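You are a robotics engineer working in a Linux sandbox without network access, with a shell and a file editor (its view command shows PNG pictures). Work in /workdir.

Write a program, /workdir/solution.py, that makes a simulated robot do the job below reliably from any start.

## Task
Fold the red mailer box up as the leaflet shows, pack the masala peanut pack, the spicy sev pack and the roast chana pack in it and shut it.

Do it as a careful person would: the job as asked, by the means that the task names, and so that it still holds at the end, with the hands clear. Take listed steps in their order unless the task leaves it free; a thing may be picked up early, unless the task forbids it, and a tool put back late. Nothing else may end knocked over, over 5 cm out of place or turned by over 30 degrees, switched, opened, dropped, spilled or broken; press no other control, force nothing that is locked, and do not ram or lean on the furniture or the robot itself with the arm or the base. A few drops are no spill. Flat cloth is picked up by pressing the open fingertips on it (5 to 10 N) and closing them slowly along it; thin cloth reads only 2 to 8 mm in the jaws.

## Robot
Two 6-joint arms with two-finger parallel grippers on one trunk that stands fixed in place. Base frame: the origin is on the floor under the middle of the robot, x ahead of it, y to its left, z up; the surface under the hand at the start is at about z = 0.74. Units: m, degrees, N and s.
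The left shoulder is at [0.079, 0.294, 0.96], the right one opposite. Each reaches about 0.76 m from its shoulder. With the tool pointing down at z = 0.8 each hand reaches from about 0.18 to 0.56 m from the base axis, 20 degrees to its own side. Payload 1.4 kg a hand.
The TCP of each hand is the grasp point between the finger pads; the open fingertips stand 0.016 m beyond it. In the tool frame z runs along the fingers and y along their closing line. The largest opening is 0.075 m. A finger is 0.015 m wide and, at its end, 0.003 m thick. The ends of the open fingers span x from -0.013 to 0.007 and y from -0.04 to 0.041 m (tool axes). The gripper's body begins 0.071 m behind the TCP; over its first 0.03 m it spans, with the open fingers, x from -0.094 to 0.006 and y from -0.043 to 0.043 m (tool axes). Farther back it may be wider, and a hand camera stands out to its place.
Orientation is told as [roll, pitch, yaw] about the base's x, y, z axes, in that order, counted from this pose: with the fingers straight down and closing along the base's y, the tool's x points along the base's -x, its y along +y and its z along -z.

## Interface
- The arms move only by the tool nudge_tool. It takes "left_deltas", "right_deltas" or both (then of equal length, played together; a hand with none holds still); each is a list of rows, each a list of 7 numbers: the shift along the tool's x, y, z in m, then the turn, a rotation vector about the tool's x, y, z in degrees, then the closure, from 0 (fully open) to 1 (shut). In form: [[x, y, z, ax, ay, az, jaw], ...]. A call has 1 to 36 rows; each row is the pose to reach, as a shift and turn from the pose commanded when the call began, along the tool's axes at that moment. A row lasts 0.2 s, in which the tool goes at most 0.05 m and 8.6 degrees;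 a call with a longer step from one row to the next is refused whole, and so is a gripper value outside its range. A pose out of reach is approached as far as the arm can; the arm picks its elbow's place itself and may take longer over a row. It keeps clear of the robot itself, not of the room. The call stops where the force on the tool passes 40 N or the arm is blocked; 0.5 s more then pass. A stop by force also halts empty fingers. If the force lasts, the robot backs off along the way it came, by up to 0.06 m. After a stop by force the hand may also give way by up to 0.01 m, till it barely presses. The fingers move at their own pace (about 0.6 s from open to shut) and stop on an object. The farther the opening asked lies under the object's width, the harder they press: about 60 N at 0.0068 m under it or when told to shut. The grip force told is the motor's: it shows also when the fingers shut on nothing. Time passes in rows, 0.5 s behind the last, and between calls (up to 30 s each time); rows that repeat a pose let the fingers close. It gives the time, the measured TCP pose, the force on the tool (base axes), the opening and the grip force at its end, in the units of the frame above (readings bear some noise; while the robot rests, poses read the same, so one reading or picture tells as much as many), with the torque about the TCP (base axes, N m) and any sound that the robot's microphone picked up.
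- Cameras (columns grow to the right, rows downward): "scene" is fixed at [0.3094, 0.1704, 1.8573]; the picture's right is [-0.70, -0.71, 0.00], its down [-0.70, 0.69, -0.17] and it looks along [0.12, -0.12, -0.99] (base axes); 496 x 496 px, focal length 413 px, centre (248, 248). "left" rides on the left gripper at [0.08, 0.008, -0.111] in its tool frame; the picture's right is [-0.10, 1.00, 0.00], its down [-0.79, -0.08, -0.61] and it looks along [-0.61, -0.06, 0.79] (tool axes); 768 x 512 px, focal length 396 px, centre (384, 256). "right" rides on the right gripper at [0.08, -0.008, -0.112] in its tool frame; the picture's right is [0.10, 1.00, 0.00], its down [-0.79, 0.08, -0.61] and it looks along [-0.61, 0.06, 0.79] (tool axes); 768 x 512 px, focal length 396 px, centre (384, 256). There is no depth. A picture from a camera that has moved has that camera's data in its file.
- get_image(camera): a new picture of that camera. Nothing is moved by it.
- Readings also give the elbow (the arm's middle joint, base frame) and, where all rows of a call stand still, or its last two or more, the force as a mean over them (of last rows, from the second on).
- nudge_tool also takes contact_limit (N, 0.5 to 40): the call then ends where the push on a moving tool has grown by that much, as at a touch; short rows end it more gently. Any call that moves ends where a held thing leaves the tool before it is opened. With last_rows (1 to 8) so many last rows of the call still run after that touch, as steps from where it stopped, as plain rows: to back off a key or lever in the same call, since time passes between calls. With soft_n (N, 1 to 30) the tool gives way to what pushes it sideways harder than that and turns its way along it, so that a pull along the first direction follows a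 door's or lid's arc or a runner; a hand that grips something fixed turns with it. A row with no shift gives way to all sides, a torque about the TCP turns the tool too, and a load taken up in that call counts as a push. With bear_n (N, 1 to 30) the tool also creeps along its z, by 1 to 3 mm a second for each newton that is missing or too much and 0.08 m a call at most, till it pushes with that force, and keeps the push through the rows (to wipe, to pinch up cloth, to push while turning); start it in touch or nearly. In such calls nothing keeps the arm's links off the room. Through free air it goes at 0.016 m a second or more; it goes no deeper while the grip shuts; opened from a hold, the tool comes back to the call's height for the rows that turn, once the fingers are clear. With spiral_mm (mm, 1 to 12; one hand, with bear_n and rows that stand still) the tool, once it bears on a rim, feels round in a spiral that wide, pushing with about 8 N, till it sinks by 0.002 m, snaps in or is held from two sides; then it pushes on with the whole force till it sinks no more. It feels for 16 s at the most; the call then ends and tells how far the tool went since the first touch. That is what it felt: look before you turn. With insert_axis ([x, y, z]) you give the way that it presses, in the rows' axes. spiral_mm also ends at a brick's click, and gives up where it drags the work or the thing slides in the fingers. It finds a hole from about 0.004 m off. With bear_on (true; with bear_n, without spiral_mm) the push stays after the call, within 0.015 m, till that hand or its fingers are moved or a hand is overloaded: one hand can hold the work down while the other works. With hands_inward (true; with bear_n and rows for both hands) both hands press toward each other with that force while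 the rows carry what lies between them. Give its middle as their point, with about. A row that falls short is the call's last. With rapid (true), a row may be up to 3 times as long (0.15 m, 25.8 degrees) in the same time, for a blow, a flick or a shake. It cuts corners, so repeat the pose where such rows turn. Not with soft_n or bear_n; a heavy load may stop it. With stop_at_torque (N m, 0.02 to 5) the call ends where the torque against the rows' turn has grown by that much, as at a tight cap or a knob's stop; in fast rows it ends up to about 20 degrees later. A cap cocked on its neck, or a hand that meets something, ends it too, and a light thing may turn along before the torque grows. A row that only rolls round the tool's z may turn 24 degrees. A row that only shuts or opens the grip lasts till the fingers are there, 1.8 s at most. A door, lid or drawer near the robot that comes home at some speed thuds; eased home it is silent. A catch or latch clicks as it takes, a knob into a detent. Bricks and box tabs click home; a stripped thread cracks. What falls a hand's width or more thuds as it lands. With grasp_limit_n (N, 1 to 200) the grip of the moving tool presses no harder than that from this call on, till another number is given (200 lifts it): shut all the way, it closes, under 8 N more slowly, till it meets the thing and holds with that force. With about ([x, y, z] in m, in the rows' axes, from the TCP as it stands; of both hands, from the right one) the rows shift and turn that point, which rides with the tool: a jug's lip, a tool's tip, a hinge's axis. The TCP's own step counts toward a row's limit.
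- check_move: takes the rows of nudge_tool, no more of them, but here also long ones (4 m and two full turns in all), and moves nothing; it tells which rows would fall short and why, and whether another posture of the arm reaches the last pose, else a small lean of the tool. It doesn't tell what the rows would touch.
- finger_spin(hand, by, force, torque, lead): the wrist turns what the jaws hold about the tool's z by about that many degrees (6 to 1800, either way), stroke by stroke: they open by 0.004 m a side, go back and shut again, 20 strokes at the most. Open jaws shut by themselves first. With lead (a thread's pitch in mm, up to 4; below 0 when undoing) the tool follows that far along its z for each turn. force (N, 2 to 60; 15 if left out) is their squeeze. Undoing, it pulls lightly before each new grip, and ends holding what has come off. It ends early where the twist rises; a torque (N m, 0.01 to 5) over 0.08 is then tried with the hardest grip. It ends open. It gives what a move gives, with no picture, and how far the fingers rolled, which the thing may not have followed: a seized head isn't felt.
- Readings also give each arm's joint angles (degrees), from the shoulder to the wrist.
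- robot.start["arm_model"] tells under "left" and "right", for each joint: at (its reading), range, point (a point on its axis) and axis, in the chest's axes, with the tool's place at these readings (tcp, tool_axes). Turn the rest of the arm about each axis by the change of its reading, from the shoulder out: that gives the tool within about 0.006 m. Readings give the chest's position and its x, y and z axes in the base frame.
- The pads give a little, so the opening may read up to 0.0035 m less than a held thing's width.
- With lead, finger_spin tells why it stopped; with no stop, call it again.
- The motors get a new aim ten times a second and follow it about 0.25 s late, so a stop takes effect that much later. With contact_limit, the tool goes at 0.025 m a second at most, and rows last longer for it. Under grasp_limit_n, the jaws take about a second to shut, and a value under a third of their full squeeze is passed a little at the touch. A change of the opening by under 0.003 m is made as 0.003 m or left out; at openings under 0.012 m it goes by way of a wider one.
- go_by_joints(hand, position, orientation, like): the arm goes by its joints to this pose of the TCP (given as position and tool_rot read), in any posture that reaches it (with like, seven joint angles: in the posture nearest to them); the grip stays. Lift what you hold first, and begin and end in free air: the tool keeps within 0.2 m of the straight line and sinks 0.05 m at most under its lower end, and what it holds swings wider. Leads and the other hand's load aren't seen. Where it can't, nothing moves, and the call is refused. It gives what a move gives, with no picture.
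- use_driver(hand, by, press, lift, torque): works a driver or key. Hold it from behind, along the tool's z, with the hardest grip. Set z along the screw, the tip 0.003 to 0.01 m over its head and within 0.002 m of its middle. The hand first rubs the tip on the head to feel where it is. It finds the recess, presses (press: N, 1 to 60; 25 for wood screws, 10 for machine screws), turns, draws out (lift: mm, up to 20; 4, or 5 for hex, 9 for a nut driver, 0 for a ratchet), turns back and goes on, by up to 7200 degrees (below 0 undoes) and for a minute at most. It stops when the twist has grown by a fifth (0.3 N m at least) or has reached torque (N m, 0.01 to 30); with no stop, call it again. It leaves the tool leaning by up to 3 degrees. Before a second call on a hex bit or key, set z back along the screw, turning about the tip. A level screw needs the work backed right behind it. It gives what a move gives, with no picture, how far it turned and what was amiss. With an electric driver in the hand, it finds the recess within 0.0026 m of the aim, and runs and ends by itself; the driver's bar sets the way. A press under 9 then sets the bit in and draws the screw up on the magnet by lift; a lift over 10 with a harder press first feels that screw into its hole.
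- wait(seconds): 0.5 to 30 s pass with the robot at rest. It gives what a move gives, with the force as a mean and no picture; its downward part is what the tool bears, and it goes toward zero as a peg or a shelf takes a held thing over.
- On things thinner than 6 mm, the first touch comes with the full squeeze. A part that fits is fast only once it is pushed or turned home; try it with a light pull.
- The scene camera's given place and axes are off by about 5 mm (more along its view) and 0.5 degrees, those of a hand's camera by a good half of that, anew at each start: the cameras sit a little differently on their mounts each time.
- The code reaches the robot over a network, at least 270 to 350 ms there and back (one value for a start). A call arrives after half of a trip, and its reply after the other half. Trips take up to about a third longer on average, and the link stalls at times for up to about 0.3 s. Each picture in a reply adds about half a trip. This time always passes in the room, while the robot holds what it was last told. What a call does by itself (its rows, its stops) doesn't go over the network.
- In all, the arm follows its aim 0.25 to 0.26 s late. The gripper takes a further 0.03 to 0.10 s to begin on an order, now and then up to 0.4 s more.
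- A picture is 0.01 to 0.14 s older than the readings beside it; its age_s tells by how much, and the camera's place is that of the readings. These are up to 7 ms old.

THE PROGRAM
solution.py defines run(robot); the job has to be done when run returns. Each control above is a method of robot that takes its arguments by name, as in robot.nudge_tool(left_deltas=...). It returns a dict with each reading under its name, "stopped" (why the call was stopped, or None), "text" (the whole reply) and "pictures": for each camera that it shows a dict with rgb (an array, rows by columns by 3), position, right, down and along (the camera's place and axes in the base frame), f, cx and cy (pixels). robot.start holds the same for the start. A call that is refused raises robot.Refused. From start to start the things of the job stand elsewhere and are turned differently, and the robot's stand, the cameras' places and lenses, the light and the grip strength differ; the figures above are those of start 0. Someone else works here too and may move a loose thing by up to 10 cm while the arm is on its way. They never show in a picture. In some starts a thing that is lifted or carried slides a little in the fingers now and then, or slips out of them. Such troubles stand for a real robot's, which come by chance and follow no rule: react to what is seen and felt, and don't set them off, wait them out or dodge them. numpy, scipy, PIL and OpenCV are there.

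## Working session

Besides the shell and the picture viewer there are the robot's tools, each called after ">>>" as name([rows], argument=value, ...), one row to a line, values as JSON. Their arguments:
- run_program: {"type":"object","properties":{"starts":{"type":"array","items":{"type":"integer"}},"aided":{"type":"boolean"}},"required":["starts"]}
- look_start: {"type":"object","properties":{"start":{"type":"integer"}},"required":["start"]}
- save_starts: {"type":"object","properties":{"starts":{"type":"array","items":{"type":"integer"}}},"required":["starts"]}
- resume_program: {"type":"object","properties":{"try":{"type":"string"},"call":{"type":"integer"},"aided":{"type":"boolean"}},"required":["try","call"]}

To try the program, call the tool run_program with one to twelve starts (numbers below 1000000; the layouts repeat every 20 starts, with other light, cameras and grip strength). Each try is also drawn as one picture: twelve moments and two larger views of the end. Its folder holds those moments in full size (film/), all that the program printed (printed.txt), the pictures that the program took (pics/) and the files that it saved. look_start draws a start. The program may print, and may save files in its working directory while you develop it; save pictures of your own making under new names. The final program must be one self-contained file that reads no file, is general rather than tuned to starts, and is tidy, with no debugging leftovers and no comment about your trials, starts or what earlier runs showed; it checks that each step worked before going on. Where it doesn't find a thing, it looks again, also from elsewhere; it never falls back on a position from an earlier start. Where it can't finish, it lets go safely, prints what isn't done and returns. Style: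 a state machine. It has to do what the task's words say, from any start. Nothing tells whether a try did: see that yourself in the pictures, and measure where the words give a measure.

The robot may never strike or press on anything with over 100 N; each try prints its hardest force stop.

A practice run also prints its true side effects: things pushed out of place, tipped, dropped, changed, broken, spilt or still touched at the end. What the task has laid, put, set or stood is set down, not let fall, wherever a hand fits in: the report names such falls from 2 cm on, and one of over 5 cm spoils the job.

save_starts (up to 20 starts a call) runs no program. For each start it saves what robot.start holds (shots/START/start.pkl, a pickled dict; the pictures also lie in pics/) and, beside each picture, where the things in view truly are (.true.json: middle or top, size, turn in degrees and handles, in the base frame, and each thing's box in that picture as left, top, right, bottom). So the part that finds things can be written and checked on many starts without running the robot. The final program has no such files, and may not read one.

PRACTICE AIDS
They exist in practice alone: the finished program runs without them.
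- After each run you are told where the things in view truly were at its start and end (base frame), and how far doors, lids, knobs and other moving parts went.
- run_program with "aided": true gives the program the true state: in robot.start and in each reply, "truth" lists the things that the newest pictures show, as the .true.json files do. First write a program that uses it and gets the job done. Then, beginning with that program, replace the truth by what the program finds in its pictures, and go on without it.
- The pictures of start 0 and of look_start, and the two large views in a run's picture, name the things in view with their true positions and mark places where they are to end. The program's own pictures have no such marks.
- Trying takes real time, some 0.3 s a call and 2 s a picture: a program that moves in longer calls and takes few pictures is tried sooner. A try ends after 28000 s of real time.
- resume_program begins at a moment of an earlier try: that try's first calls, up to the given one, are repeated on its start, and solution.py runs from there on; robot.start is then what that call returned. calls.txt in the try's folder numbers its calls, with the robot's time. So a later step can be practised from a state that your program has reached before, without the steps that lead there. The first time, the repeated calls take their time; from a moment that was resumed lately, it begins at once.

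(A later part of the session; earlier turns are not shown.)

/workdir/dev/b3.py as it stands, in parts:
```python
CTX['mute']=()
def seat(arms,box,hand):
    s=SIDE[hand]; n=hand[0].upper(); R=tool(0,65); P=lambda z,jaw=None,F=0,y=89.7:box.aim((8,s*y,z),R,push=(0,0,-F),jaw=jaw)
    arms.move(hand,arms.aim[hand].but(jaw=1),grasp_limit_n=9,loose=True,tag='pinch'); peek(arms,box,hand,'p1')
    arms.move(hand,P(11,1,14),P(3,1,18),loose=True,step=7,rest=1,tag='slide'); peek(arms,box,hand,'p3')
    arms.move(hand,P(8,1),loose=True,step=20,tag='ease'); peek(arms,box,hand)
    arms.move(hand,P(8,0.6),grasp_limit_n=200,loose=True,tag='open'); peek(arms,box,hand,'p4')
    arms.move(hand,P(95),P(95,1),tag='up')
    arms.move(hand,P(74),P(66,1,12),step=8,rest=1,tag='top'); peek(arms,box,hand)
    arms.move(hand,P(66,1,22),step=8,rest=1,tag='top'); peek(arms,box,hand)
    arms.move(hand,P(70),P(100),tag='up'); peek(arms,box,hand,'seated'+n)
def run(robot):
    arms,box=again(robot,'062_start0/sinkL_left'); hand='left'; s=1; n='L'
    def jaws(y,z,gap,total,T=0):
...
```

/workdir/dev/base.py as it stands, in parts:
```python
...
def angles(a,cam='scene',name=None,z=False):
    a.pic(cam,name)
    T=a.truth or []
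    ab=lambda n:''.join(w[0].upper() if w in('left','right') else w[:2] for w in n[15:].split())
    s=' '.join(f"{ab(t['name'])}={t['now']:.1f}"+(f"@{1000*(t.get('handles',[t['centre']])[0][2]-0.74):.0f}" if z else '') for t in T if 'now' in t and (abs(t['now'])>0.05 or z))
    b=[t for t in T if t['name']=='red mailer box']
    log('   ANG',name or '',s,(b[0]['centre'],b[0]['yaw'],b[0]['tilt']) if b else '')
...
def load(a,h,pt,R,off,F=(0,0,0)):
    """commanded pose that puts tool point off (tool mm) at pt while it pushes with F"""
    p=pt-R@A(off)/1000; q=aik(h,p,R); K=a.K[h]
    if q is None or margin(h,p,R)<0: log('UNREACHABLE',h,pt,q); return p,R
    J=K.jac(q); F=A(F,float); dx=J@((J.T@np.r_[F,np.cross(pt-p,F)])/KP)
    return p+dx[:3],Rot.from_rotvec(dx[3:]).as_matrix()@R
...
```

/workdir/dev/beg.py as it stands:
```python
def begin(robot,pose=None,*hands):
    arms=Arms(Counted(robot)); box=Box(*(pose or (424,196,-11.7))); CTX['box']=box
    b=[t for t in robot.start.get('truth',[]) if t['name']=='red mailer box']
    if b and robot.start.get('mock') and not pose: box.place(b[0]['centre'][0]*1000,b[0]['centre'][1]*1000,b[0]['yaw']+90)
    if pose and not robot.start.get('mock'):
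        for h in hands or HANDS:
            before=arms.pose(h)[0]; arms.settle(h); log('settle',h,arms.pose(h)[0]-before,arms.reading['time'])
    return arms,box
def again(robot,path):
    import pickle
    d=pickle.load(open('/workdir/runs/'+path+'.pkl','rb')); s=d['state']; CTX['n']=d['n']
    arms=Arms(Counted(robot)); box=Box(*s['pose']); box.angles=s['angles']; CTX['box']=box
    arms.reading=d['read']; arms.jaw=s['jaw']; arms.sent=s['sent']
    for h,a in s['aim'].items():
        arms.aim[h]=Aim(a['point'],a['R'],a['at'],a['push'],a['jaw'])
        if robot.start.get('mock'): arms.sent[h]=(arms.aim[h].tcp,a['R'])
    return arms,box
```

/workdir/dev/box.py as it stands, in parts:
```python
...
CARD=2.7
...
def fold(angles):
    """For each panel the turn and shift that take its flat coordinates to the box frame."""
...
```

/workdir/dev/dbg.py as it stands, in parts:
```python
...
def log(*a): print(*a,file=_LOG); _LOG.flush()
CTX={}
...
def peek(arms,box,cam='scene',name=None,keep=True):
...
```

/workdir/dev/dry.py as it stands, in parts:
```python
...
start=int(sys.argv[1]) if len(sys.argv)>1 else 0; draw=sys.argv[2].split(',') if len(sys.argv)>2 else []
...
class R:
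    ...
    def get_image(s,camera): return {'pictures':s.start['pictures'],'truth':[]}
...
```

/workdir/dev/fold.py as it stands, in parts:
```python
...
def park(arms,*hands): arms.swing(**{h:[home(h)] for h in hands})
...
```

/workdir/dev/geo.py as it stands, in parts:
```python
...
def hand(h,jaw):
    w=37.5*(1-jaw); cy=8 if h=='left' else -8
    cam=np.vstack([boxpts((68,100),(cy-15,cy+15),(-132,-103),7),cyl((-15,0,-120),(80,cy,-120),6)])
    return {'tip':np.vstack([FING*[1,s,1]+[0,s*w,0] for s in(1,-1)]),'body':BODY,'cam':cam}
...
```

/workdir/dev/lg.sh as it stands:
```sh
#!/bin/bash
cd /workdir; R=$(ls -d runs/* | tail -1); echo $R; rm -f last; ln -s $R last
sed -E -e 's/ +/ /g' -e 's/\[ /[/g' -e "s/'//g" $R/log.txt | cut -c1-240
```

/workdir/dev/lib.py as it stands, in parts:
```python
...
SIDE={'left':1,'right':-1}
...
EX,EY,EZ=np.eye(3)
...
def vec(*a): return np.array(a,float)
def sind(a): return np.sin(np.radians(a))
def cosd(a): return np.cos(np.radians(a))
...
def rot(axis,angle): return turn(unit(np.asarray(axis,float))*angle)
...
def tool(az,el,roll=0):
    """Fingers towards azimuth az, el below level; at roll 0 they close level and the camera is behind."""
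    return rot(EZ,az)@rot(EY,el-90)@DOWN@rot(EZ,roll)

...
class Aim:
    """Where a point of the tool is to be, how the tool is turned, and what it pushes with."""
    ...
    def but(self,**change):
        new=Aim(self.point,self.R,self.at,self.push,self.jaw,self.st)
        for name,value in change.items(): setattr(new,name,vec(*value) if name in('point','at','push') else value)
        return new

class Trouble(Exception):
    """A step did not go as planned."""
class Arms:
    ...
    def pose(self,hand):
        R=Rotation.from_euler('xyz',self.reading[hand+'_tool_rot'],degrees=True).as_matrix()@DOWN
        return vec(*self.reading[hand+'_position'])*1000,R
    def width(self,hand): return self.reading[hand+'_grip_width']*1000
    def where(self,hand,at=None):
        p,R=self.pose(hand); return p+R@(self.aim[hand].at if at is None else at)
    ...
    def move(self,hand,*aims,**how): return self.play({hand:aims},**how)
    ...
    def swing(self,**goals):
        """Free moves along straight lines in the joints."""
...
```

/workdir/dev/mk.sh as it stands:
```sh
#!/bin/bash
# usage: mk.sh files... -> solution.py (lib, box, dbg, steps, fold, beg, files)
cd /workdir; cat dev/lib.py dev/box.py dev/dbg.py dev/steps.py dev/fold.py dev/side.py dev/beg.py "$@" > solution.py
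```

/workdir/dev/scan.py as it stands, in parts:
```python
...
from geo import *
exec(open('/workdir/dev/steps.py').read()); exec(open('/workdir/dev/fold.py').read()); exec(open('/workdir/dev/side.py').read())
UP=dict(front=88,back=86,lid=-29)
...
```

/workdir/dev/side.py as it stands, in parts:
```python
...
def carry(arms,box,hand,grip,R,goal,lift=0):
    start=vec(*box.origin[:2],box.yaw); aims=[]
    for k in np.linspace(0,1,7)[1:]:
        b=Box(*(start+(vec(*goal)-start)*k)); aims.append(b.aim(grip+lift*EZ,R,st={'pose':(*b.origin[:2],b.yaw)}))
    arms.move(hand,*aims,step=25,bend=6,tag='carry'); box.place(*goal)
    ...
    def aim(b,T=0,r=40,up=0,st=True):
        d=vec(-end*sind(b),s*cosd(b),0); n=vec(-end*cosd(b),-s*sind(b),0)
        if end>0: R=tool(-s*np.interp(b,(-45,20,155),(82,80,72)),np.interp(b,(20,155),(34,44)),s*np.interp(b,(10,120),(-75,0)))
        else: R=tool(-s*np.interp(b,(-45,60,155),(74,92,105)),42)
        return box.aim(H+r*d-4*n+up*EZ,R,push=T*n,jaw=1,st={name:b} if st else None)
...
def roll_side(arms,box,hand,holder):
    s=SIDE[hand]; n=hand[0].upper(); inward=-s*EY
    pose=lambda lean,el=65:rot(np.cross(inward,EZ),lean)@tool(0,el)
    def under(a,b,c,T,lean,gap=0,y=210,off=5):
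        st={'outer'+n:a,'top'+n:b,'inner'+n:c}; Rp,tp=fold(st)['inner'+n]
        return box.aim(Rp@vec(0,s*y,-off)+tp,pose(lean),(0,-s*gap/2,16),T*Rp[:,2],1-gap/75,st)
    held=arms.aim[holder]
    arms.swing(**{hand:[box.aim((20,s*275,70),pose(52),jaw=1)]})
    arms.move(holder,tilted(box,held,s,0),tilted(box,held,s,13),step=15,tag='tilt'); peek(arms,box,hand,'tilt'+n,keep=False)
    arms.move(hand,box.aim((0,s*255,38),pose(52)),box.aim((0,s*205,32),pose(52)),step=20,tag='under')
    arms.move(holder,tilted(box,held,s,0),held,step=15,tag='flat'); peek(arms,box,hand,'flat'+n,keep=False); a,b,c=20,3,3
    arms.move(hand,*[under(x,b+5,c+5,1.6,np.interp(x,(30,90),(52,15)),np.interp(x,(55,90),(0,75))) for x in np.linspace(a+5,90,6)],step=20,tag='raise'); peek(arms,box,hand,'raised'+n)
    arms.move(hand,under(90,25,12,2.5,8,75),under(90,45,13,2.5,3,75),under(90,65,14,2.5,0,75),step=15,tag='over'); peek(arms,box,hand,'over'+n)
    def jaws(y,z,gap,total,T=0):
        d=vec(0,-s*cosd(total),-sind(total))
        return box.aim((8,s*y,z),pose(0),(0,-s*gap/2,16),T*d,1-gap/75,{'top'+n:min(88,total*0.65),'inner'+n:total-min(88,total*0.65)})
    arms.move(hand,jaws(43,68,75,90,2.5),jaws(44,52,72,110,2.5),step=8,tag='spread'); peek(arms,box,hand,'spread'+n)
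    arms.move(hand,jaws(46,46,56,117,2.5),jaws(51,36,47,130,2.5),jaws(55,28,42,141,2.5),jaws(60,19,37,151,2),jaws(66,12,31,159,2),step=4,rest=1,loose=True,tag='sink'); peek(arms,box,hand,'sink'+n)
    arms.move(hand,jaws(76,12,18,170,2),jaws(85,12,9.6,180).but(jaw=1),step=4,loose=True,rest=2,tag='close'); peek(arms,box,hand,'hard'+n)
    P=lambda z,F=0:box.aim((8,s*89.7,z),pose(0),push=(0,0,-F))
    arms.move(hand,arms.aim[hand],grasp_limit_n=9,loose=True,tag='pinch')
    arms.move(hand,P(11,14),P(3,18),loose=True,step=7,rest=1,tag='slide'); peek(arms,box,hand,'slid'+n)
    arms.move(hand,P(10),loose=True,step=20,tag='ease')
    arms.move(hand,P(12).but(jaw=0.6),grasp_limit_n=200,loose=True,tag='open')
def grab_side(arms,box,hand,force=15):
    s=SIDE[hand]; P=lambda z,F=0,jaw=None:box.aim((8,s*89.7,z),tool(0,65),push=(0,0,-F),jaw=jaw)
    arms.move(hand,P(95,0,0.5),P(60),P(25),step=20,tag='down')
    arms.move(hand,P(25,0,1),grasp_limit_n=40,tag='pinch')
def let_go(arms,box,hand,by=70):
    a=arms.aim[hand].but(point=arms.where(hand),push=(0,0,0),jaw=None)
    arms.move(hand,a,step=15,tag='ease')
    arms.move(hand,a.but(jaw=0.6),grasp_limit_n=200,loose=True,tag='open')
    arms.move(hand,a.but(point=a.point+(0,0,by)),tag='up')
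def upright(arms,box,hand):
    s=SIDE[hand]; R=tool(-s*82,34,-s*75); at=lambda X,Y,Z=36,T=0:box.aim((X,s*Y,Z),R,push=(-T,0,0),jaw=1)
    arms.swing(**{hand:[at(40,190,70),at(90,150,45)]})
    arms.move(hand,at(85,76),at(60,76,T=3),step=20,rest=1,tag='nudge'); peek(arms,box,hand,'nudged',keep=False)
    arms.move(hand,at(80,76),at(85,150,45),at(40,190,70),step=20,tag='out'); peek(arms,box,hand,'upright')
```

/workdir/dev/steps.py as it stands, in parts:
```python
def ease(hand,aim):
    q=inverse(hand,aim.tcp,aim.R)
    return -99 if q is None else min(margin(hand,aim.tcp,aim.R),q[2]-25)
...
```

View /tmp/m.png

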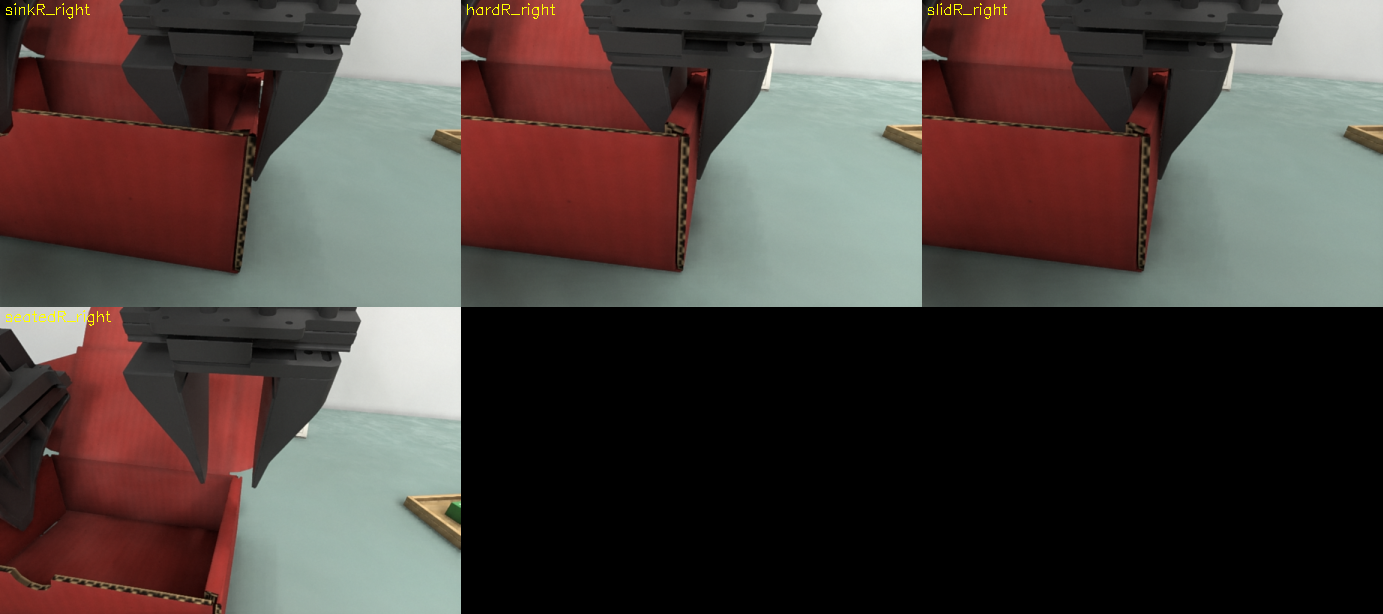

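```bash
cd /workdir; tail -8 runs/069_start0/calls.txt | cut -c1-200; cat > dev/c2.py <<'E'
CTX['mute']=()
def run(robot):
    arms,box=again(robot,'069_start0/hardR_right'); hand='right'; s=-1; n='R'
    both=lambda:log('      grips',arms.reading['left_grip_force'],arms.reading['right_grip_force'])
    P=lambda z,F=0:box.aim((8,s*89.7,z),tool(0,65),push=(0,0,-F))
    arms.move(hand,arms.aim[hand],grasp_limit_n=9,loose=True,tag='pinch'); both(); log(arms.reading['text'][-300:])
    arms.move(hand,P(15),grasp_limit_n=9,loose=True,rest=2,tag='pinch'); both()
    arms.move(hand,P(15).but(jaw=0.95),grasp_limit_n=9,loose=True,rest=2,tag='pinch'); both()
    arms.move(hand,P(15).but(jaw=1),grasp_limit_n=9,loose=True,rest=2,tag='pinch'); both(); peek(arms,box,hand)
    arms.move(hand,P(11,14),P(3,18),loose=True,step=7,rest=1,tag='slide'); peek(arms,box,hand,'slid'+n); both()
    arms.move(hand,P(10),loose=True,step=20,tag='ease')
    arms.move(hand,P(12).but(jaw=0.6),grasp_limit_n=200,loose=True,tag='open'); both()
    arms.move('right',P(110),tag='up'); peek(arms,box,'right','seatedR')
E
dev/mk.sh dev/c2.py
```

```text
191 358.9 s get_image
192 360.1 s nudge_tool
193 364.1 s nudge_tool
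194 364.5 s get_image
195 366.4 s nudge_tool
196 367.5 s nudge_tool
197 368.9 s nudge_tool
198 369.3 s get_image
```

>>> resume_program(try="069_start0", call=191, aided=true)

```text
start 0: the program ran to its end; ended at 374 s after 11 calls; force stops 0; side effects: gift left side is still touched; gift left inner is still touched; picture: runs/070_start0/film.png
truly, at the start (base frame, m): red mailer box middle [0.424, 0.196, 0.741], turned -102.0 degrees; masala peanut pack middle [0.352, -0.226, 0.757], turned -77.0 degrees; red mailer box inside top [0.427, 0.195, 0.743], turned -102.0 degrees; spicy sev pack middle [0.426, -0.205, 0.757], turned -74.0 degrees; roast chana pack middle [0.499, -0.184, 0.757], turned -71.0 degrees; red mailer box front wall middle [0.337, 0.214, 0.741], turned to 0.0 degrees (shut 90.0, open 0.0); red mailer box right front ear middle [0.314, 0.101, 0.741], turned to -0.0 degrees (shut 90.0, open 0.0); red mailer box right outer wall middle [0.398, 0.072, 0.741], turned to -0.0 degrees (shut 90.0, open 0.0); red mailer box left front ear middle [0.361, 0.326, 0.741], turned to -0.0 degrees (shut 90.0, open 0.0); red mailer box right wall top middle [0.391, 0.037, 0.741], turned to 0.0 degrees (shut 90.0, open 0.0); red mailer box back wall middle [0.511, 0.178, 0.741], turned to -0.0 degrees (shut 90.0, open 0.0); red mailer box left outer wall middle [0.449, 0.319, 0.741], turned to -0.0 degrees (shut 90.0, open 0.0); red mailer box right back ear middle [0.486, 0.065, 0.741], turned to 0.0 degrees (shut 90.0, open 0.0); red mailer box right inner wall middle [0.384, 0.003, 0.741], turned to 0.0 degrees (shut 90.0, open 0.0); red mailer box left wall top middle [0.456, 0.354, 0.741], turned to 0.0 degrees (shut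 90.0, open 0.0); red mailer box left back ear middle [0.533, 0.291, 0.741], turned to 0.0 degrees (shut 90.0, open 0.0)
truly, at the end (base frame, m): red mailer box middle [0.378, 0.191, 0.742], turned -90.0 degrees; masala peanut pack middle [0.352, -0.226, 0.757], turned -77.0 degrees; red mailer box inside top [0.382, 0.191, 0.743], turned -90.0 degrees; spicy sev pack middle [0.426, -0.205, 0.757], turned -74.0 degrees; roast chana pack middle [0.499, -0.184, 0.757], turned -71.0 degrees; red mailer box left inner wall middle [0.378, 0.278, 0.775], turned to 95.0 degrees (shut 90.0, open 0.0); red mailer box left outer wall middle [0.378, 0.284, 0.774], turned to 89.6 degrees (shut 90.0, open 0.0); red mailer box left back ear middle [0.41, 0.281, 0.774], turned to 89.5 degrees (shut 90.0, open 0.0); red mailer box left wall top middle [0.378, 0.281, 0.807], turned to 85.4 degrees (shut 90.0, open 0.0); red mailer box left front ear middle [0.346, 0.281, 0.773], turned to 89.5 degrees (shut 90.0, open 0.0); red mailer box right wall top middle [0.379, 0.101, 0.807], turned to 77.0 degrees (shut 90.0, open 0.0); red mailer box right inner wall middle [0.379, 0.104, 0.776], turned to 102.2 degrees (shut 90.0, open 0.0); red mailer box right outer wall middle [0.379, 0.097, 0.774], turned to 89.7 degrees (shut 90.0, open 0.0); red mailer box right lid wing middle [0.467, 0.085, 0.854], turned to 0.6 degrees (shut 90.0, open 0.0); red mailer box right front ear middle [0.347, 0.1, 0.773], turned to 89.5 degrees (shut 90.0, open 0.0); red mailer box right back ear middle [0.412, 0.101, 0.774], turned to 89.5 degrees (shut 90.0, open 0.0)
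truly, parts that move: red mailer box front wall turns from 90 (shut) to 0 (open) degrees: 0 at the start, 0 to 88.8 on the way, 88.8 at the end; red mailer box right front ear turns from 90 (shut) to 0 (open) degrees: -0 at the start, -26.5 to 166.1 on the way, 89.5 at the end; red mailer box right outer wall turns from 90 (shut) to 0 (open) degrees: -0 at the start, -0 to 90.4 on the way, 89.7 at the end; red mailer box left front ear turns from 90 (shut) to 0 (open) degrees: -0 at the start, -0 to 89.8 on the way, 89.5 at the end; red mailer box right wall top turns from 90 (shut) to 0 (open) degrees: 0 at the start, 0 to 99.2 on the way, 77 at the end; red mailer box back wall turns from 90 (shut) to 0 (open) degrees: -0 at the start, -0 to 88 on the way, 87.9 at the end; red mailer box left outer wall turns from 90 (shut) to 0 (open) degrees: -0 at the start, -0 to 90.3 on the way, 89.6 at the end; red mailer box right back ear turns from 90 (shut) to 0 (open) degrees: 0 at the start, -32.1 to 171.8 on the way, 89.5 at the end
```

```bash
cd /workdir; dev/lg.sh | sed -E 's/(outerL|innerL|topL|fearL|bearL|wingL): [-0-9.]+,? ?//g' | cut -c1-190
```

```text
runs/070_start0
t360 pinch r at[6.1 -87.4 17.1] e[0.6 -0.3 5.1] F[0.8 0.8 -1.8] w8.6 g36
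 grips 35.5 35.8
ht_grip_force: 35.8
right_joint angles: [54.3, 56.3, 0.0, 69.3, 40.0, 110.3, 53.5]
right_elbow: [0.2, -0.1052, 1.107]
right joints allow a turn about the tools z of: [60.0, -170.0]
chest position: [-0.0001, -0.0002, 0.96]
chest axes: [[1.0, 0.0, 0.0002], [0.0, 1.0, 0.0002], [-0.0002, -0.0002, 1.0]]
t362 pinch r at[7.1 -92.4 18.5] e[-0.9 -2.7 3.5] F[0.7 0.7 -1.5] w8.7 g36
 grips 36.0 36.1
t363 pinch r at[7.2 -92.7 18. ] e[-0.8 -3. 3. ] F[0.6 0.7 -1.3] w8.6 g36
 grips 35.6 36.4
t364 pinch r at[7.2 -92.6 18. ] e[-0.8 -2.9 3. ] F[0.6 0.7 -1.3] w8.6 g36
 grips 36.7 36.0
 SEE #196 {outerR: 90.3, innerR: 107.6, fearR: 89.8, bearR: 89.8, topR: 72.5, back: 87.9} ([0.378, 0.191, 0.742], 0.0, 0)
t369 slide r at[4.5 -93.8 13.4] e[-3.5 -4.1 10.4] F[1.7 1.2 -22.3] w8.7 g37
 SEE slidR #198 {outerR: 90.3, innerR: 107.2, fearR: 89.8, bearR: 89.8, topR: 73.0, back: 87.9} ([0.378, 0.191, 0.741], 0.0, 0)
 grips 35.9 36.6
t371 ease r at[7.1 -92.2 17.6] e[-0.9 -2.5 7.6] F[0.8 0.7 -2.7] w8.7 g36
t372 open r at[9. -90.5 19. ] e[1. -0.8 7. ] F[0.5 0.5 -2.1] w29.6 g0
 grips 35.6 0.1
t374 up r at[10. -91.1 107.2] e[2. -1.4 -2.8] F[-0.5 0. 0.9] w29.6 g0
 SEE seatedR #202 {topR: 77.0, innerR: 102.3, outerR: 89.7, wingR: 0.6, fearR: 89.5, bearR: 89.5} ([0.378, 0.191, 0.742], 0.0, 0)
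```

```bash
cd /workdir; python3 - <<'E'
import pickle
for p in ['closeL','hardL','p1','p3','p4','seatedL']:
    d=pickle.load(open('runs/067_start0/'+p+'_left.pkl','rb')); r=d['read']
    print(p,r['left_grip_width'],r['left_grip_force'],r['right_grip_width'],r['right_grip_force'])
E
cat > dev/c2.py <<'E'
CTX['mute']=('x',)
def run(robot):
    arms,box=again(robot,'069_start0/hardR_right'); hand='right'; s=-1; n='R'
    def J(h,jaw,**k):
        arms.move(h,arms.aim[h].but(jaw=jaw),loose=True,tag='x',**k); r=arms.reading
        log(h,jaw,k,'t',r['time'],'grips',r['left_grip_force'],r['right_grip_force'],r['left_grip_width'],r['right_grip_width'])
    J('right',0.8); J('right',1)
    J('right',0.8,grasp_limit_n=200); J('right',1)
    J('right',1,grasp_limit_n=9)
    J('right',0.8); J('right',1)
    J('right',0.8); J('right',1,grasp_limit_n=9)
    J('left',1,grasp_limit_n=20)
    J('right',0.8); J('right',1)
    J('left',1,grasp_limit_n=200)
    J('right',0.8); J('right',1)
    J('right',1,grasp_limit_n=9)
    J('right',0.87,grasp_limit_n=200)
    J('right',0.86)
E
dev/mk.sh dev/c2.py
```

```text
closeL 0.0314 0.0 0.0024 31.3
hardL 0.0085 59.8 0.0024 32.4
p1 0.0091 12.7 0.0024 31.5
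p3 0.0092 10.5 0.0024 31.7
p4 0.0301 0.1 0.0024 31.5
seatedL 0.0 43.9 0.0024 31.5
```

>>> resume_program(try="069_start0", call=191, aided=false)

```text
start 0: the program ran to its end; ended at 383 s after 18 calls; force stops 0; side effects: gift right side is still touched; gift right inner is still touched; gift left side is still touched; gift left inner is still touched; picture: runs/071_start0/film.png
truly, at the start (base frame, m): red mailer box middle [0.424, 0.196, 0.741], turned -102.0 degrees; masala peanut pack middle [0.352, -0.226, 0.757], turned -77.0 degrees; red mailer box inside top [0.427, 0.195, 0.743], turned -102.0 degrees; spicy sev pack middle [0.426, -0.205, 0.757], turned -74.0 degrees; roast chana pack middle [0.499, -0.184, 0.757], turned -71.0 degrees; red mailer box front wall middle [0.337, 0.214, 0.741], turned to 0.0 degrees (shut 90.0, open 0.0); red mailer box right front ear middle [0.314, 0.101, 0.741], turned to -0.0 degrees (shut 90.0, open 0.0); red mailer box right outer wall middle [0.398, 0.072, 0.741], turned to -0.0 degrees (shut 90.0, open 0.0); red mailer box left front ear middle [0.361, 0.326, 0.741], turned to -0.0 degrees (shut 90.0, open 0.0); red mailer box right wall top middle [0.391, 0.037, 0.741], turned to 0.0 degrees (shut 90.0, open 0.0); red mailer box back wall middle [0.511, 0.178, 0.741], turned to -0.0 degrees (shut 90.0, open 0.0); red mailer box left outer wall middle [0.449, 0.319, 0.741], turned to -0.0 degrees (shut 90.0, open 0.0); red mailer box right back ear middle [0.486, 0.065, 0.741], turned to 0.0 degrees (shut 90.0, open 0.0); red mailer box right inner wall middle [0.384, 0.003, 0.741], turned to 0.0 degrees (shut 90.0, open 0.0); red mailer box left wall top middle [0.456,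 0.354, 0.741], turned to 0.0 degrees (shut 90.0, open 0.0); red mailer box left back ear middle [0.533, 0.291, 0.741], turned to 0.0 degrees (shut 90.0, open 0.0)
truly, at the end (base frame, m): red mailer box middle [0.378, 0.191, 0.742], turned -90.0 degrees; masala peanut pack middle [0.352, -0.226, 0.757], turned -77.0 degrees; spicy sev pack middle [0.426, -0.205, 0.757], turned -74.0 degrees; roast chana pack middle [0.499, -0.184, 0.757], turned -71.0 degrees; red mailer box left inner wall middle [0.378, 0.278, 0.775], turned to 95.0 degrees (shut 90.0, open 0.0); red mailer box left outer wall middle [0.378, 0.285, 0.774], turned to 89.6 degrees (shut 90.0, open 0.0); red mailer box right outer wall middle [0.378, 0.098, 0.774], turned to 89.6 degrees (shut 90.0, open 0.0); red mailer box right inner wall middle [0.378, 0.105, 0.776], turned to 96.4 degrees (shut 90.0, open 0.0); red mailer box left back ear middle [0.41, 0.281, 0.773], turned to 89.5 degrees (shut 90.0, open 0.0); red mailer box left wall top middle [0.378, 0.281, 0.807], turned to 85.5 degrees (shut 90.0, open 0.0); red mailer box right front ear middle [0.346, 0.101, 0.773], turned to 89.5 degrees (shut 90.0, open 0.0); red mailer box right back ear middle [0.41, 0.101, 0.773], turned to 89.5 degrees (shut 90.0, open 0.0); red mailer box left front ear middle [0.346, 0.281, 0.773], turned to 89.5 degrees (shut 90.0, open 0.0); red mailer box right wall top middle [0.378, 0.101, 0.807], turned to 83.4 degrees (shut 90.0, open 0.0); red mailer box back wall middle [0.435, 0.191, 0.774], turned to 89.0 degrees (shut 90.0, open 0.0); red mailer box front wall middle [0.321, 0.191, 0.774], turned to 89.1 degrees (shut 90.0, open 0.0)
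truly, parts that move: red mailer box front wall turns from 90 (shut) to 0 (open) degrees: 0 at the start, 0 to 89.1 on the way, 89.1 at the end; red mailer box right front ear turns from 90 (shut) to 0 (open) degrees: -0 at the start, -0 to 89.8 on the way, 89.5 at the end; red mailer box right outer wall turns from 90 (shut) to 0 (open) degrees: -0 at the start, -0 to 90.3 on the way, 89.6 at the end; red mailer box left front ear turns from 90 (shut) to 0 (open) degrees: -0 at the start, -0 to 89.5 on the way, 89.5 at the end; red mailer box right wall top turns from 90 (shut) to 0 (open) degrees: 0 at the start, 0 to 83.4 on the way, 83.4 at the end; red mailer box back wall turns from 90 (shut) to 0 (open) degrees: -0 at the start, -0 to 89 on the way, 89 at the end; red mailer box left outer wall turns from 90 (shut) to 0 (open) degrees: -0 at the start, -0 to 89.8 on the way, 89.6 at the end; red mailer box right back ear turns from 90 (shut) to 0 (open) degrees: 0 at the start, 0 to 89.8 on the way, 89.5 at the end
```

```bash
cd /workdir; dev/lg.sh | cut -c1-190
```

```text
runs/071_start0
right 0.8 {} t 360.1 grips 36.0 0.1 0.0088 0.0146
right 1 {} t 361.3 grips 36.3 59.8 0.0088 0.0086
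right 0.8 {grasp_limit_n: 200} t 362.6 grips 36.1 0.0 0.0088 0.0146
 {heard: click, click}
right 1 {} t 363.8 grips 36.7 59.8 0.0088 0.0085
right 1 {grasp_limit_n: 9} t 365.3 grips 35.9 13.8 0.0088 0.0091
right 0.8 {} t 366.5 grips 35.7 0.1 0.0088 0.0151
right 1 {} t 367.9 grips 36.2 51.1 0.0088 0.0087
right 0.8 {} t 369.6 grips 36.0 0.1 0.0088 0.0151
right 1 {grasp_limit_n: 9} t 371.0 grips 36.0 6.1 0.0088 0.0093
left 1 {grasp_limit_n: 20} t 372.5 grips 19.3 6.2 0.0091 0.0093
right 0.8 {} t 373.7 grips 19.7 0.1 0.0091 0.0153
right 1 {} t 375.0 grips 19.1 34.9 0.0091 0.0087
left 1 {grasp_limit_n: 200} t 376.5 grips 59.7 34.9 0.0086 0.0087
right 0.8 {} t 377.7 grips 59.8 0.0 0.0086 0.0147
right 1 {} t 379.2 grips 60.0 20.1 0.0086 0.009
right 1 {grasp_limit_n: 9} t 380.2 grips 60.4 20.5 0.0086 0.009
right 0.87 {grasp_limit_n: 200} t 381.8 grips 60.3 1.8 0.0086 0.0102
right 0.86 {} t 382.8 grips 59.3 1.4 0.0086 0.0102
```

```bash
cd /workdir
python3 - <<'E'
s=open('/workdir/dev/side.py').read()
a=s.index("    P=lambda z,F=0:box.aim((8,s*89.7,z),pose(0),push=(0,0,-F))"); b=s.index("def grab_side")
s=s[:a]+'''    seat(arms,box,hand)
def clicks(reply): return str(reply.get('heard') or '').count('click')
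def seat(arms,box,hand):
    P=lambda z,F=0,jaw=None:box.aim((8,SIDE[hand]*89.7,z),tool(0,65),push=(0,0,-F),jaw=jaw); heard=0
    arms.move(hand,P(12,2),loose=True,tag='mid')
    for k in range(5):
        heard+=clicks(arms.move(hand,P(12,2,0.8),grasp_limit_n=200,loose=True,tag='pump'))
        if heard>=2 and k>=2: break
        heard+=clicks(arms.move(hand,P(12,2,1),loose=True,tag='pump'))
    log('   clicks',heard,k)
    arms.move(hand,P(14,0,0.6),loose=True,tag='open')
'''+s[b:]
open('/workdir/dev/side.py','w').write(s)
E
cat > dev/pack.py <<'E'
PACKS=('masala peanut pack','spicy sev pack','roast chana pack')
def grip_pose(centre,yaw):
    """The least sideways lean with which the right hand reaches a pack lying along yaw."""
    best=None
    for az in((yaw%180),(yaw%180)-180):
        along=vec(cosd(az),sind(az),0); out=np.sign(np.cross(along,EZ)@(centre-vec(60,-300,0)))
        for lean in range(0,50,3):
            R=rot(along,-out*lean)@tool(az,65)
            if min(ease('right',Aim(centre+(0,0,z),R)) for z in(-8,70))>8:
                cost=lean+(12 if az<0 else 0)
                if best is None or cost<best[0]: best=(cost,R)
                break
    if best is None: raise Trouble('a pack lies out of reach')
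    return best[1]
def pick(arms,centre,yaw):
    R=grip_pose(centre,yaw); at=lambda z,**k:Aim(centre+(0,0,z),R,**k)
    arms.swing(right=[at(90,jaw=0.15)])
    arms.move('right',at(22),at(-5,step=7),step=25,rest=1,tag='reach')
    arms.move('right',at(-5,jaw=1),grasp_limit_n=6,tag='grip')
    arms.move('right',at(10,step=8),at(110),tag='lift')
def stow(arms,box,Y):
    R=rot(EX,np.sign(Y)*16)@tool(0,65); up=R@vec(0,0,-1)*(0,1,1); up/=up[2]
    at=lambda z,**k:box.aim(vec(4,Y,0)+up*z,R,**k); low=CARD+4+abs(np.sign(Y))*6
    arms.swing(right=[at(125)])
    arms.move('right',at(30),at(low,push=(0,0,-1.5),step=7),step=25,rest=1,tag='lower')
    arms.move('right',arms.aim['right'].but(jaw=1-(arms.width('right')+8)/75),grasp_limit_n=200,tag='drop')
    arms.move('right',at(35,step=10),at(125),tag='leave')
def truth_pack(arms,name):
    T=arms.robot.get_image(camera='scene').get('truth') or arms.robot.start['truth']
    t=[t for t in T if t['name']==name][0]; return vec(*t['centre'])*1000,t['yaw']
def pack_all(arms,box):
    for name,Y in zip(PACKS,(49,-49,0)):
        pick(arms,*truth_pack(arms,name)); stow(arms,box,Y); peek(arms,box,'right','in'+name[:3])
E
sed -i 's#dev/side.py dev/beg.py#dev/side.py dev/pack.py dev/lid.py dev/beg.py#' dev/mk.sh; touch dev/lid.py
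cat > dev/c2.py <<'E'
CTX['mute']=('pump','ease','open','up')
def run(robot):
    arms,box=again(robot,'069_start0/hardR_right')
    seat(arms,box,'right')
    arms.move('right',arms.aim['right'].but(point=arms.aim['right'].point+(0,0,100)),tag='up'); peek(arms,box,'right','seatedR'); park(arms,'right')
    carry(arms,box,'left',vec(8,89.7,25),tool(0,65),(380,100,0))
    let_go(arms,box,'left',90); peek(arms,box,'left','poseD'); park(arms,'left')
    pack_all(arms,box)
E
dev/mk.sh dev/c2.py; for s in 0 4 7 16; do NOTRAY=1 FROM=069_start0/hardR_right.pkl python3 dev/dry.py $s 2>&1 | grep -vE " (pump|mid|open|up|carry|ease) " | cut -c1-200; done
```

```text
0 swing l.f46-innerL:0 l.f46-outerL:0 l.f50-topL:0 l.f31-fearL:2
Traceback (most recent call last):
  File "/workdir/dev/dry.py", line 62, in <module>
    S.run(R())
    ~~~~~^^^^^
  File "/workdir/solution.py", line 530, in run
    pack_all(arms,box)
    ~~~~~~~~^^^^^^^^^^
  File "/workdir/solution.py", line 505, in pack_all
    pick(arms,*truth_pack(arms,name)); stow(arms,box,Y); peek(arms,box,'right','in'+name[:3])
                                       ~~~~^^^^^^^^^^^^
  File "/workdir/solution.py", line 496, in stow
    arms.swing(right=[at(125)])
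    ~~~~~~~~~~^^^^^^^^^^^^^^^^^
  File "/workdir/solution.py", line 152, in swing
    if q is None: raise Trouble(f'the {hand} hand cannot reach {aim.point.round()}')
                  ^^^^^^^^^^^^^^^^^^^^^^^^^^^^^^^^^^^^^^^^^^^^^^^^^^^^^^^^^^^^^^^^^^
solution.Trouble: the right hand cannot reach [384.  87. 865.]
4 swing l.f46-innerL:0 l.f46-outerL:0 l.f50-topL:0 l.f31-fearL:2
4 swing r.f23-wingR:5
Traceback (most recent call last):
  File "/workdir/dev/dry.py", line 62, in <module>
    S.run(R())
    ~~~~~^^^^^
  File "/workdir/solution.py", line 530, in run
    pack_all(arms,box)
    ~~~~~~~~^^^^^^^^^^
  File "/workdir/solution.py", line 505, in pack_all
    pick(arms,*truth_pack(arms,name)); stow(arms,box,Y); peek(arms,box,'right','in'+name[:3])
                                       ~~~~^^^^^^^^^^^^
  File "/workdir/solution.py", line 496, in stow
    arms.swing(right=[at(125)])
    ~~~~~~~~~~^^^^^^^^^^^^^^^^^
  File "/workdir/solution.py", line 152, in swing
    if q is None: raise Trouble(f'the {hand} hand cannot reach {aim.point.round()}')
                  ^^^^^^^^^^^^^^^^^^^^^^^^^^^^^^^^^^^^^^^^^^^^^^^^^^^^^^^^^^^^^^^^^^
solution.Trouble: the right hand cannot reach [384.  87. 865.]
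7 swing l.f46-innerL:0 l.f46-outerL:0 l.f50-topL:0 l.f31-fearL:2
Traceback (most recent call last):
  File "/workdir/dev/dry.py", line 62, in <module>
    S.run(R())
    ~~~~~^^^^^
  File "/workdir/solution.py", line 530, in run
    pack_all(arms,box)
    ~~~~~~~~^^^^^^^^^^
  File "/workdir/solution.py", line 505, in pack_all
    pick(arms,*truth_pack(arms,name)); stow(arms,box,Y); peek(arms,box,'right','in'+name[:3])
                                       ~~~~^^^^^^^^^^^^
  File "/workdir/solution.py", line 496, in stow
    arms.swing(right=[at(125)])
    ~~~~~~~~~~^^^^^^^^^^^^^^^^^
  File "/workdir/solution.py", line 152, in swing
    if q is None: raise Trouble(f'the {hand} hand cannot reach {aim.point.round()}')
                  ^^^^^^^^^^^^^^^^^^^^^^^^^^^^^^^^^^^^^^^^^^^^^^^^^^^^^^^^^^^^^^^^^^
solution.Trouble: the right hand cannot reach [384.  87. 865.]
16 swing l.f46-innerL:0 l.f46-outerL:0 l.f50-topL:0 l.f31-fearL:2
Traceback (most recent call last):
  File "/workdir/dev/dry.py", line 62, in <module>
    S.run(R())
    ~~~~~^^^^^
  File "/workdir/solution.py", line 530, in run
    pack_all(arms,box)
    ~~~~~~~~^^^^^^^^^^
  File "/workdir/solution.py", line 505, in pack_all
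    pick(arms,*truth_pack(arms,name)); stow(arms,box,Y); peek(arms,box,'right','in'+name[:3])
                                       ~~~~^^^^^^^^^^^^
  File "/workdir/solution.py", line 496, in stow
    arms.swing(right=[at(125)])
    ~~~~~~~~~~^^^^^^^^^^^^^^^^^
  File "/workdir/solution.py", line 152, in swing
    if q is None: raise Trouble(f'the {hand} hand cannot reach {aim.point.round()}')
                  ^^^^^^^^^^^^^^^^^^^^^^^^^^^^^^^^^^^^^^^^^^^^^^^^^^^^^^^^^^^^^^^^^^
solution.Trouble: the right hand cannot reach [384.  87. 865.]
```

```bash
cd /workdir; cat > dev/lid.py <<'E'
def on_panel(box,name,state,point,R,**k):
    """An aim in a panel's flat coordinates; R is as if the panel stood upright."""
    Rp,tp=fold({**box.angles,**state})[name]; push=Rp@vec(*k.pop('push',(0,0,0)))
    return box.aim(Rp@vec(*point)+tp,Rp@rot(EY,90)@R,push=push,st=k.pop('st',state),**k)
def tuck_aim(box,hand,lid,tuck,Y=57,jaw=None,C=0):
    s=SIDE[hand]; state={'lid':lid,'tuck':tuck}
    aim=on_panel(box,'tuck',state,(258,s*Y,CARD/2),tool(-90*s,5),jaw=jaw)
    return aim.but(push=box.R@fold({**box.angles,**state})['lid'][0]@vec(-C,0,0)-C*0.3*EZ)
def grab_tuck(arms,box,hand,gap=50):
    lid,tuck=box.angles['lid'],box.angles.get('tuck',0)
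    arms.swing(**{hand:[tuck_aim(box,hand,lid,tuck,175,1-gap/75)]})
    arms.move(hand,tuck_aim(box,hand,lid,tuck,57),step=30,tag='in')
    arms.move(hand,arms.aim[hand].but(jaw=1),grasp_limit_n=30,tag='pinch')
def drop_tuck(arms,box,hand):
    lid,tuck=box.angles['lid'],box.angles['tuck']
    arms.move(hand,tuck_aim(box,hand,lid,tuck),tag='ease')
    arms.move(hand,tuck_aim(box,hand,lid,tuck,jaw=0.7),grasp_limit_n=200,tag='open')
    arms.move(hand,tuck_aim(box,hand,lid,tuck,175),step=30,tag='out')
def fold_tuck(arms,box,hand,lid=-15,top=108,rest=60):
    first=box.angles['lid']
    arms.move(hand,*[tuck_aim(box,hand,np.interp(t,(0,50),(first,lid)),t,C=np.interp(t,(0,50),(2,4))) for t in np.linspace(8,top,14)],tag='tuck'); peek(arms,box,'scene','tuckmax',keep=False)
    arms.move(hand,*[tuck_aim(box,hand,lid,t,C=5) for t in np.linspace(top,rest,7)[1:]],tag='tuck'); box.angles.update(lid=lid,tuck=rest)
def fold_wing(arms,box,hand,top=160):
    s=SIDE[hand]; name='wing'+hand[0].upper()
    def aim(w,T=0,r=38,st=True):
        d=vec(0,s*cosd(w),sind(w)); n=vec(0,-s*sind(w),cosd(w))
        R=tool(-s*np.interp(w,(0,160),(88,62)),15,s*np.interp(w,(10,110),(-75,0)))
        return on_panel(box,'lid',{},vec(186,s*81.6,CARD/2)+r*d-4*n,R,push=T*n,jaw=1,st={name:w} if st else None)
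    arms.swing(**{hand:[aim(-14,0,105,False)]})
    arms.move(hand,aim(-25,0,45,False),step=25,tag='near')
    arms.move(hand,*[aim(w,2.6) for w in np.linspace(0,top,13)],step=18,tag='wing'); peek(arms,box,hand,name+'max',keep=False)
    arms.move(hand,aim(130),aim(100),aim(75,0,45,False).but(st={name:88}),aim(30,0,95,False),step=22,tag='out'); log(peek(arms,box,hand,name,keep=False))
def fold_flaps(arms,box):
    grab_tuck(arms,box,'right'); fold_tuck(arms,box,'right'); fold_wing(arms,box,'left')
    grab_tuck(arms,box,'left',35); drop_tuck(arms,box,'right')
    arms.move('left',tuck_aim(box,'left',box.angles['lid'],box.angles['tuck'],C=5),tag='lean')
    fold_wing(arms,box,'right'); drop_tuck(arms,box,'left'); peek(arms,box,'left','flaps'); peek(arms,box,'right','flaps')
def press_wall(arms,box,hand,force=20):
    s=SIDE[hand]; R=rot(EX,-s*35)@tool(0,75); at=lambda z,F=0,y=90:box.aim((15,s*y,z),R,push=(0,0,-F),jaw=1)
    arms.swing(**{hand:[at(110,0,125)]})
    arms.move(hand,at(80),at(64,1).but(step=4),step=20,tag='down')
    arms.move(hand,arms.aim[hand].but(point=arms.where(hand),push=(0,0,-force)),step=12,tag='press')
def shut_lid(arms,box,hand,Y=0):
    s=SIDE[hand]
    def vee(lid,tuck,real=None,gap=60,slope=14,F=0,s_B=55):
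        state={'lid':lid,'tuck':tuck}; Rp,tp=fold({**box.angles,**state})['lid']
        R=rot(EY,-slope)@tool(-90*s,55); rear=np.sign(R[0,1])
        return box.aim(Rp@vec(230.7-s_B,Y,-1)+tp,R,(0,rear*gap/2,16),F*Rp[:,2],1-gap/75,state)
    return vee
E
cat > dev/c3.py <<'E'
import os
CTX['mute']=('pump','ease','open','up','out','near','in')
def run(robot):
    arms,box=again(robot,'069_start0/hardR_right')
    seat(arms,box,'right')
    arms.move('right',arms.aim['right'].but(point=arms.aim['right'].point+(0,0,100)),tag='up'); peek(arms,box,'right','seatedR'); park(arms,'right')
    carry(arms,box,'left',vec(8,89.7,25),tool(0,65),eval(os.environ.get('POSE','(375,75,20)')))
    let_go(arms,box,'left',90); peek(arms,box,'left','poseD'); park(arms,'left')
    pack_all(arms,box)
    fold_flaps(arms,box)
    press_wall(arms,box,'left')
E
dev/mk.sh dev/c3.py; for p in "(375,75,20)" "(380,90,35)" "(365,60,0)"; do echo $p; POSE=$p NOTRAY=1 FROM=069_start0/hardR_right.pkl python3 dev/dry.py 0 2>&1 | tail -n +5 | grep -vE " (pump|mid|open|up|ease) |File|\^|~|arms\.|S\.run" | sed -E 's/[lr]\.f[0-9]+-tuck:[0-9]+ ?//g' | grep -E "[-:]" | cut -c1-170; done
```

```text
(375,75,20)
0 swing l.f46-innerL:0 l.f46-outerL:0 l.f50-topL:0 l.f31-fearL:2
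0 carry l.f23-bearL:0 l.f35-fearL:0 l.f38-innerL:0 l.f42-outerL:0 l.f50-topL:0
Traceback (most recent call last):
solution.Trouble: the right hand cannot reach [558. -45. 922.]
(380,90,35)
0 swing l.f46-innerL:0 l.f46-outerL:0 l.f50-topL:0 l.f31-fearL:2
0 carry l.f23-bearL:0 l.f35-fearL:0 l.f38-innerL:0 l.f42-outerL:0 l.f50-topL:0
Traceback (most recent call last):
solution.Trouble: the right hand cannot reach [587.  22. 922.]
(365,60,0)
0 swing l.f46-innerL:0 l.f46-outerL:0 l.f50-topL:0 l.f31-fearL:2
0 carry l.f23-bearL:0 l.f35-fearL:0 l.f38-innerL:0 l.f42-outerL:0 l.f50-topL:0
0 swing r.body-tuck:0 r.f19-wingR:0
0 swing r.f19-wingR:8
0 swing r.body-tuck:0 r.f66-lid:0 r.f58-wingR:0 r.body-lid:6 MARGIN(0, 'r', array([  0.9,  60.4,  54.7,  87.8,   4.6, -80.2]))
0 tuck MARGIN(-2, 'r', array([ 22.1,  42.7, 137.2, -90.1,  27.1, -90.7]))
0 tuck MARGIN(2, 'r', array([ 22.1,  39.2, 137.7, -85.5,  27. , -84.1]))
0 swing MARGIN(-27, 'l', array([-14.2,  83. ,  29.3, 115. ,  22.3, -46.8]))
0 near MARGIN(-19, 'l', array([-12.4,  77.8,  39.2, 107.2,  21. , -43.4]))
0 wing l.f19-wingL:0 MARGIN(3, 'l', array([ -7. ,  62.2,  67.2,  82.7,  17.7, -30.6]))
0 swing MARGIN(-32, 'l', array([-18.5,  48.7,  89.3, 118.1,  15.5, 150.3]))
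0 in l.f31-wingL:7 MARGIN(4, 'l', array([  0.9,  19.9, 131.4, -21.1,   5.7, -83. ]))
0 pinch MARGIN(4, 'l', array([  0.9,  19.9, 131.4, -21.1,   5.7, -83. ]))
0 out MARGIN(4, 'r', array([  1.3,  20. , 132. , -23.9,   5.9, -80.9]))
0 lean MARGIN(4, 'l', array([  0.9,  19.9, 131.4, -21.1,   5.7, -83. ]))
0 swing MARGIN(4, 'r', array([  1.2,  22.1, 128.7, -19.6,   6.4, -77. ]))
0 wing r.f19-wingR:0 
0 out  MARGIN(-32, 'l', array([-18.5,  48.7,  89.3, 118.1,  15.5, 150.3]))
0 swing  MARGIN(-25, 'l', array([-17.4,  46.8,  91.3, 112.8,  17.8, 142.6]))
```

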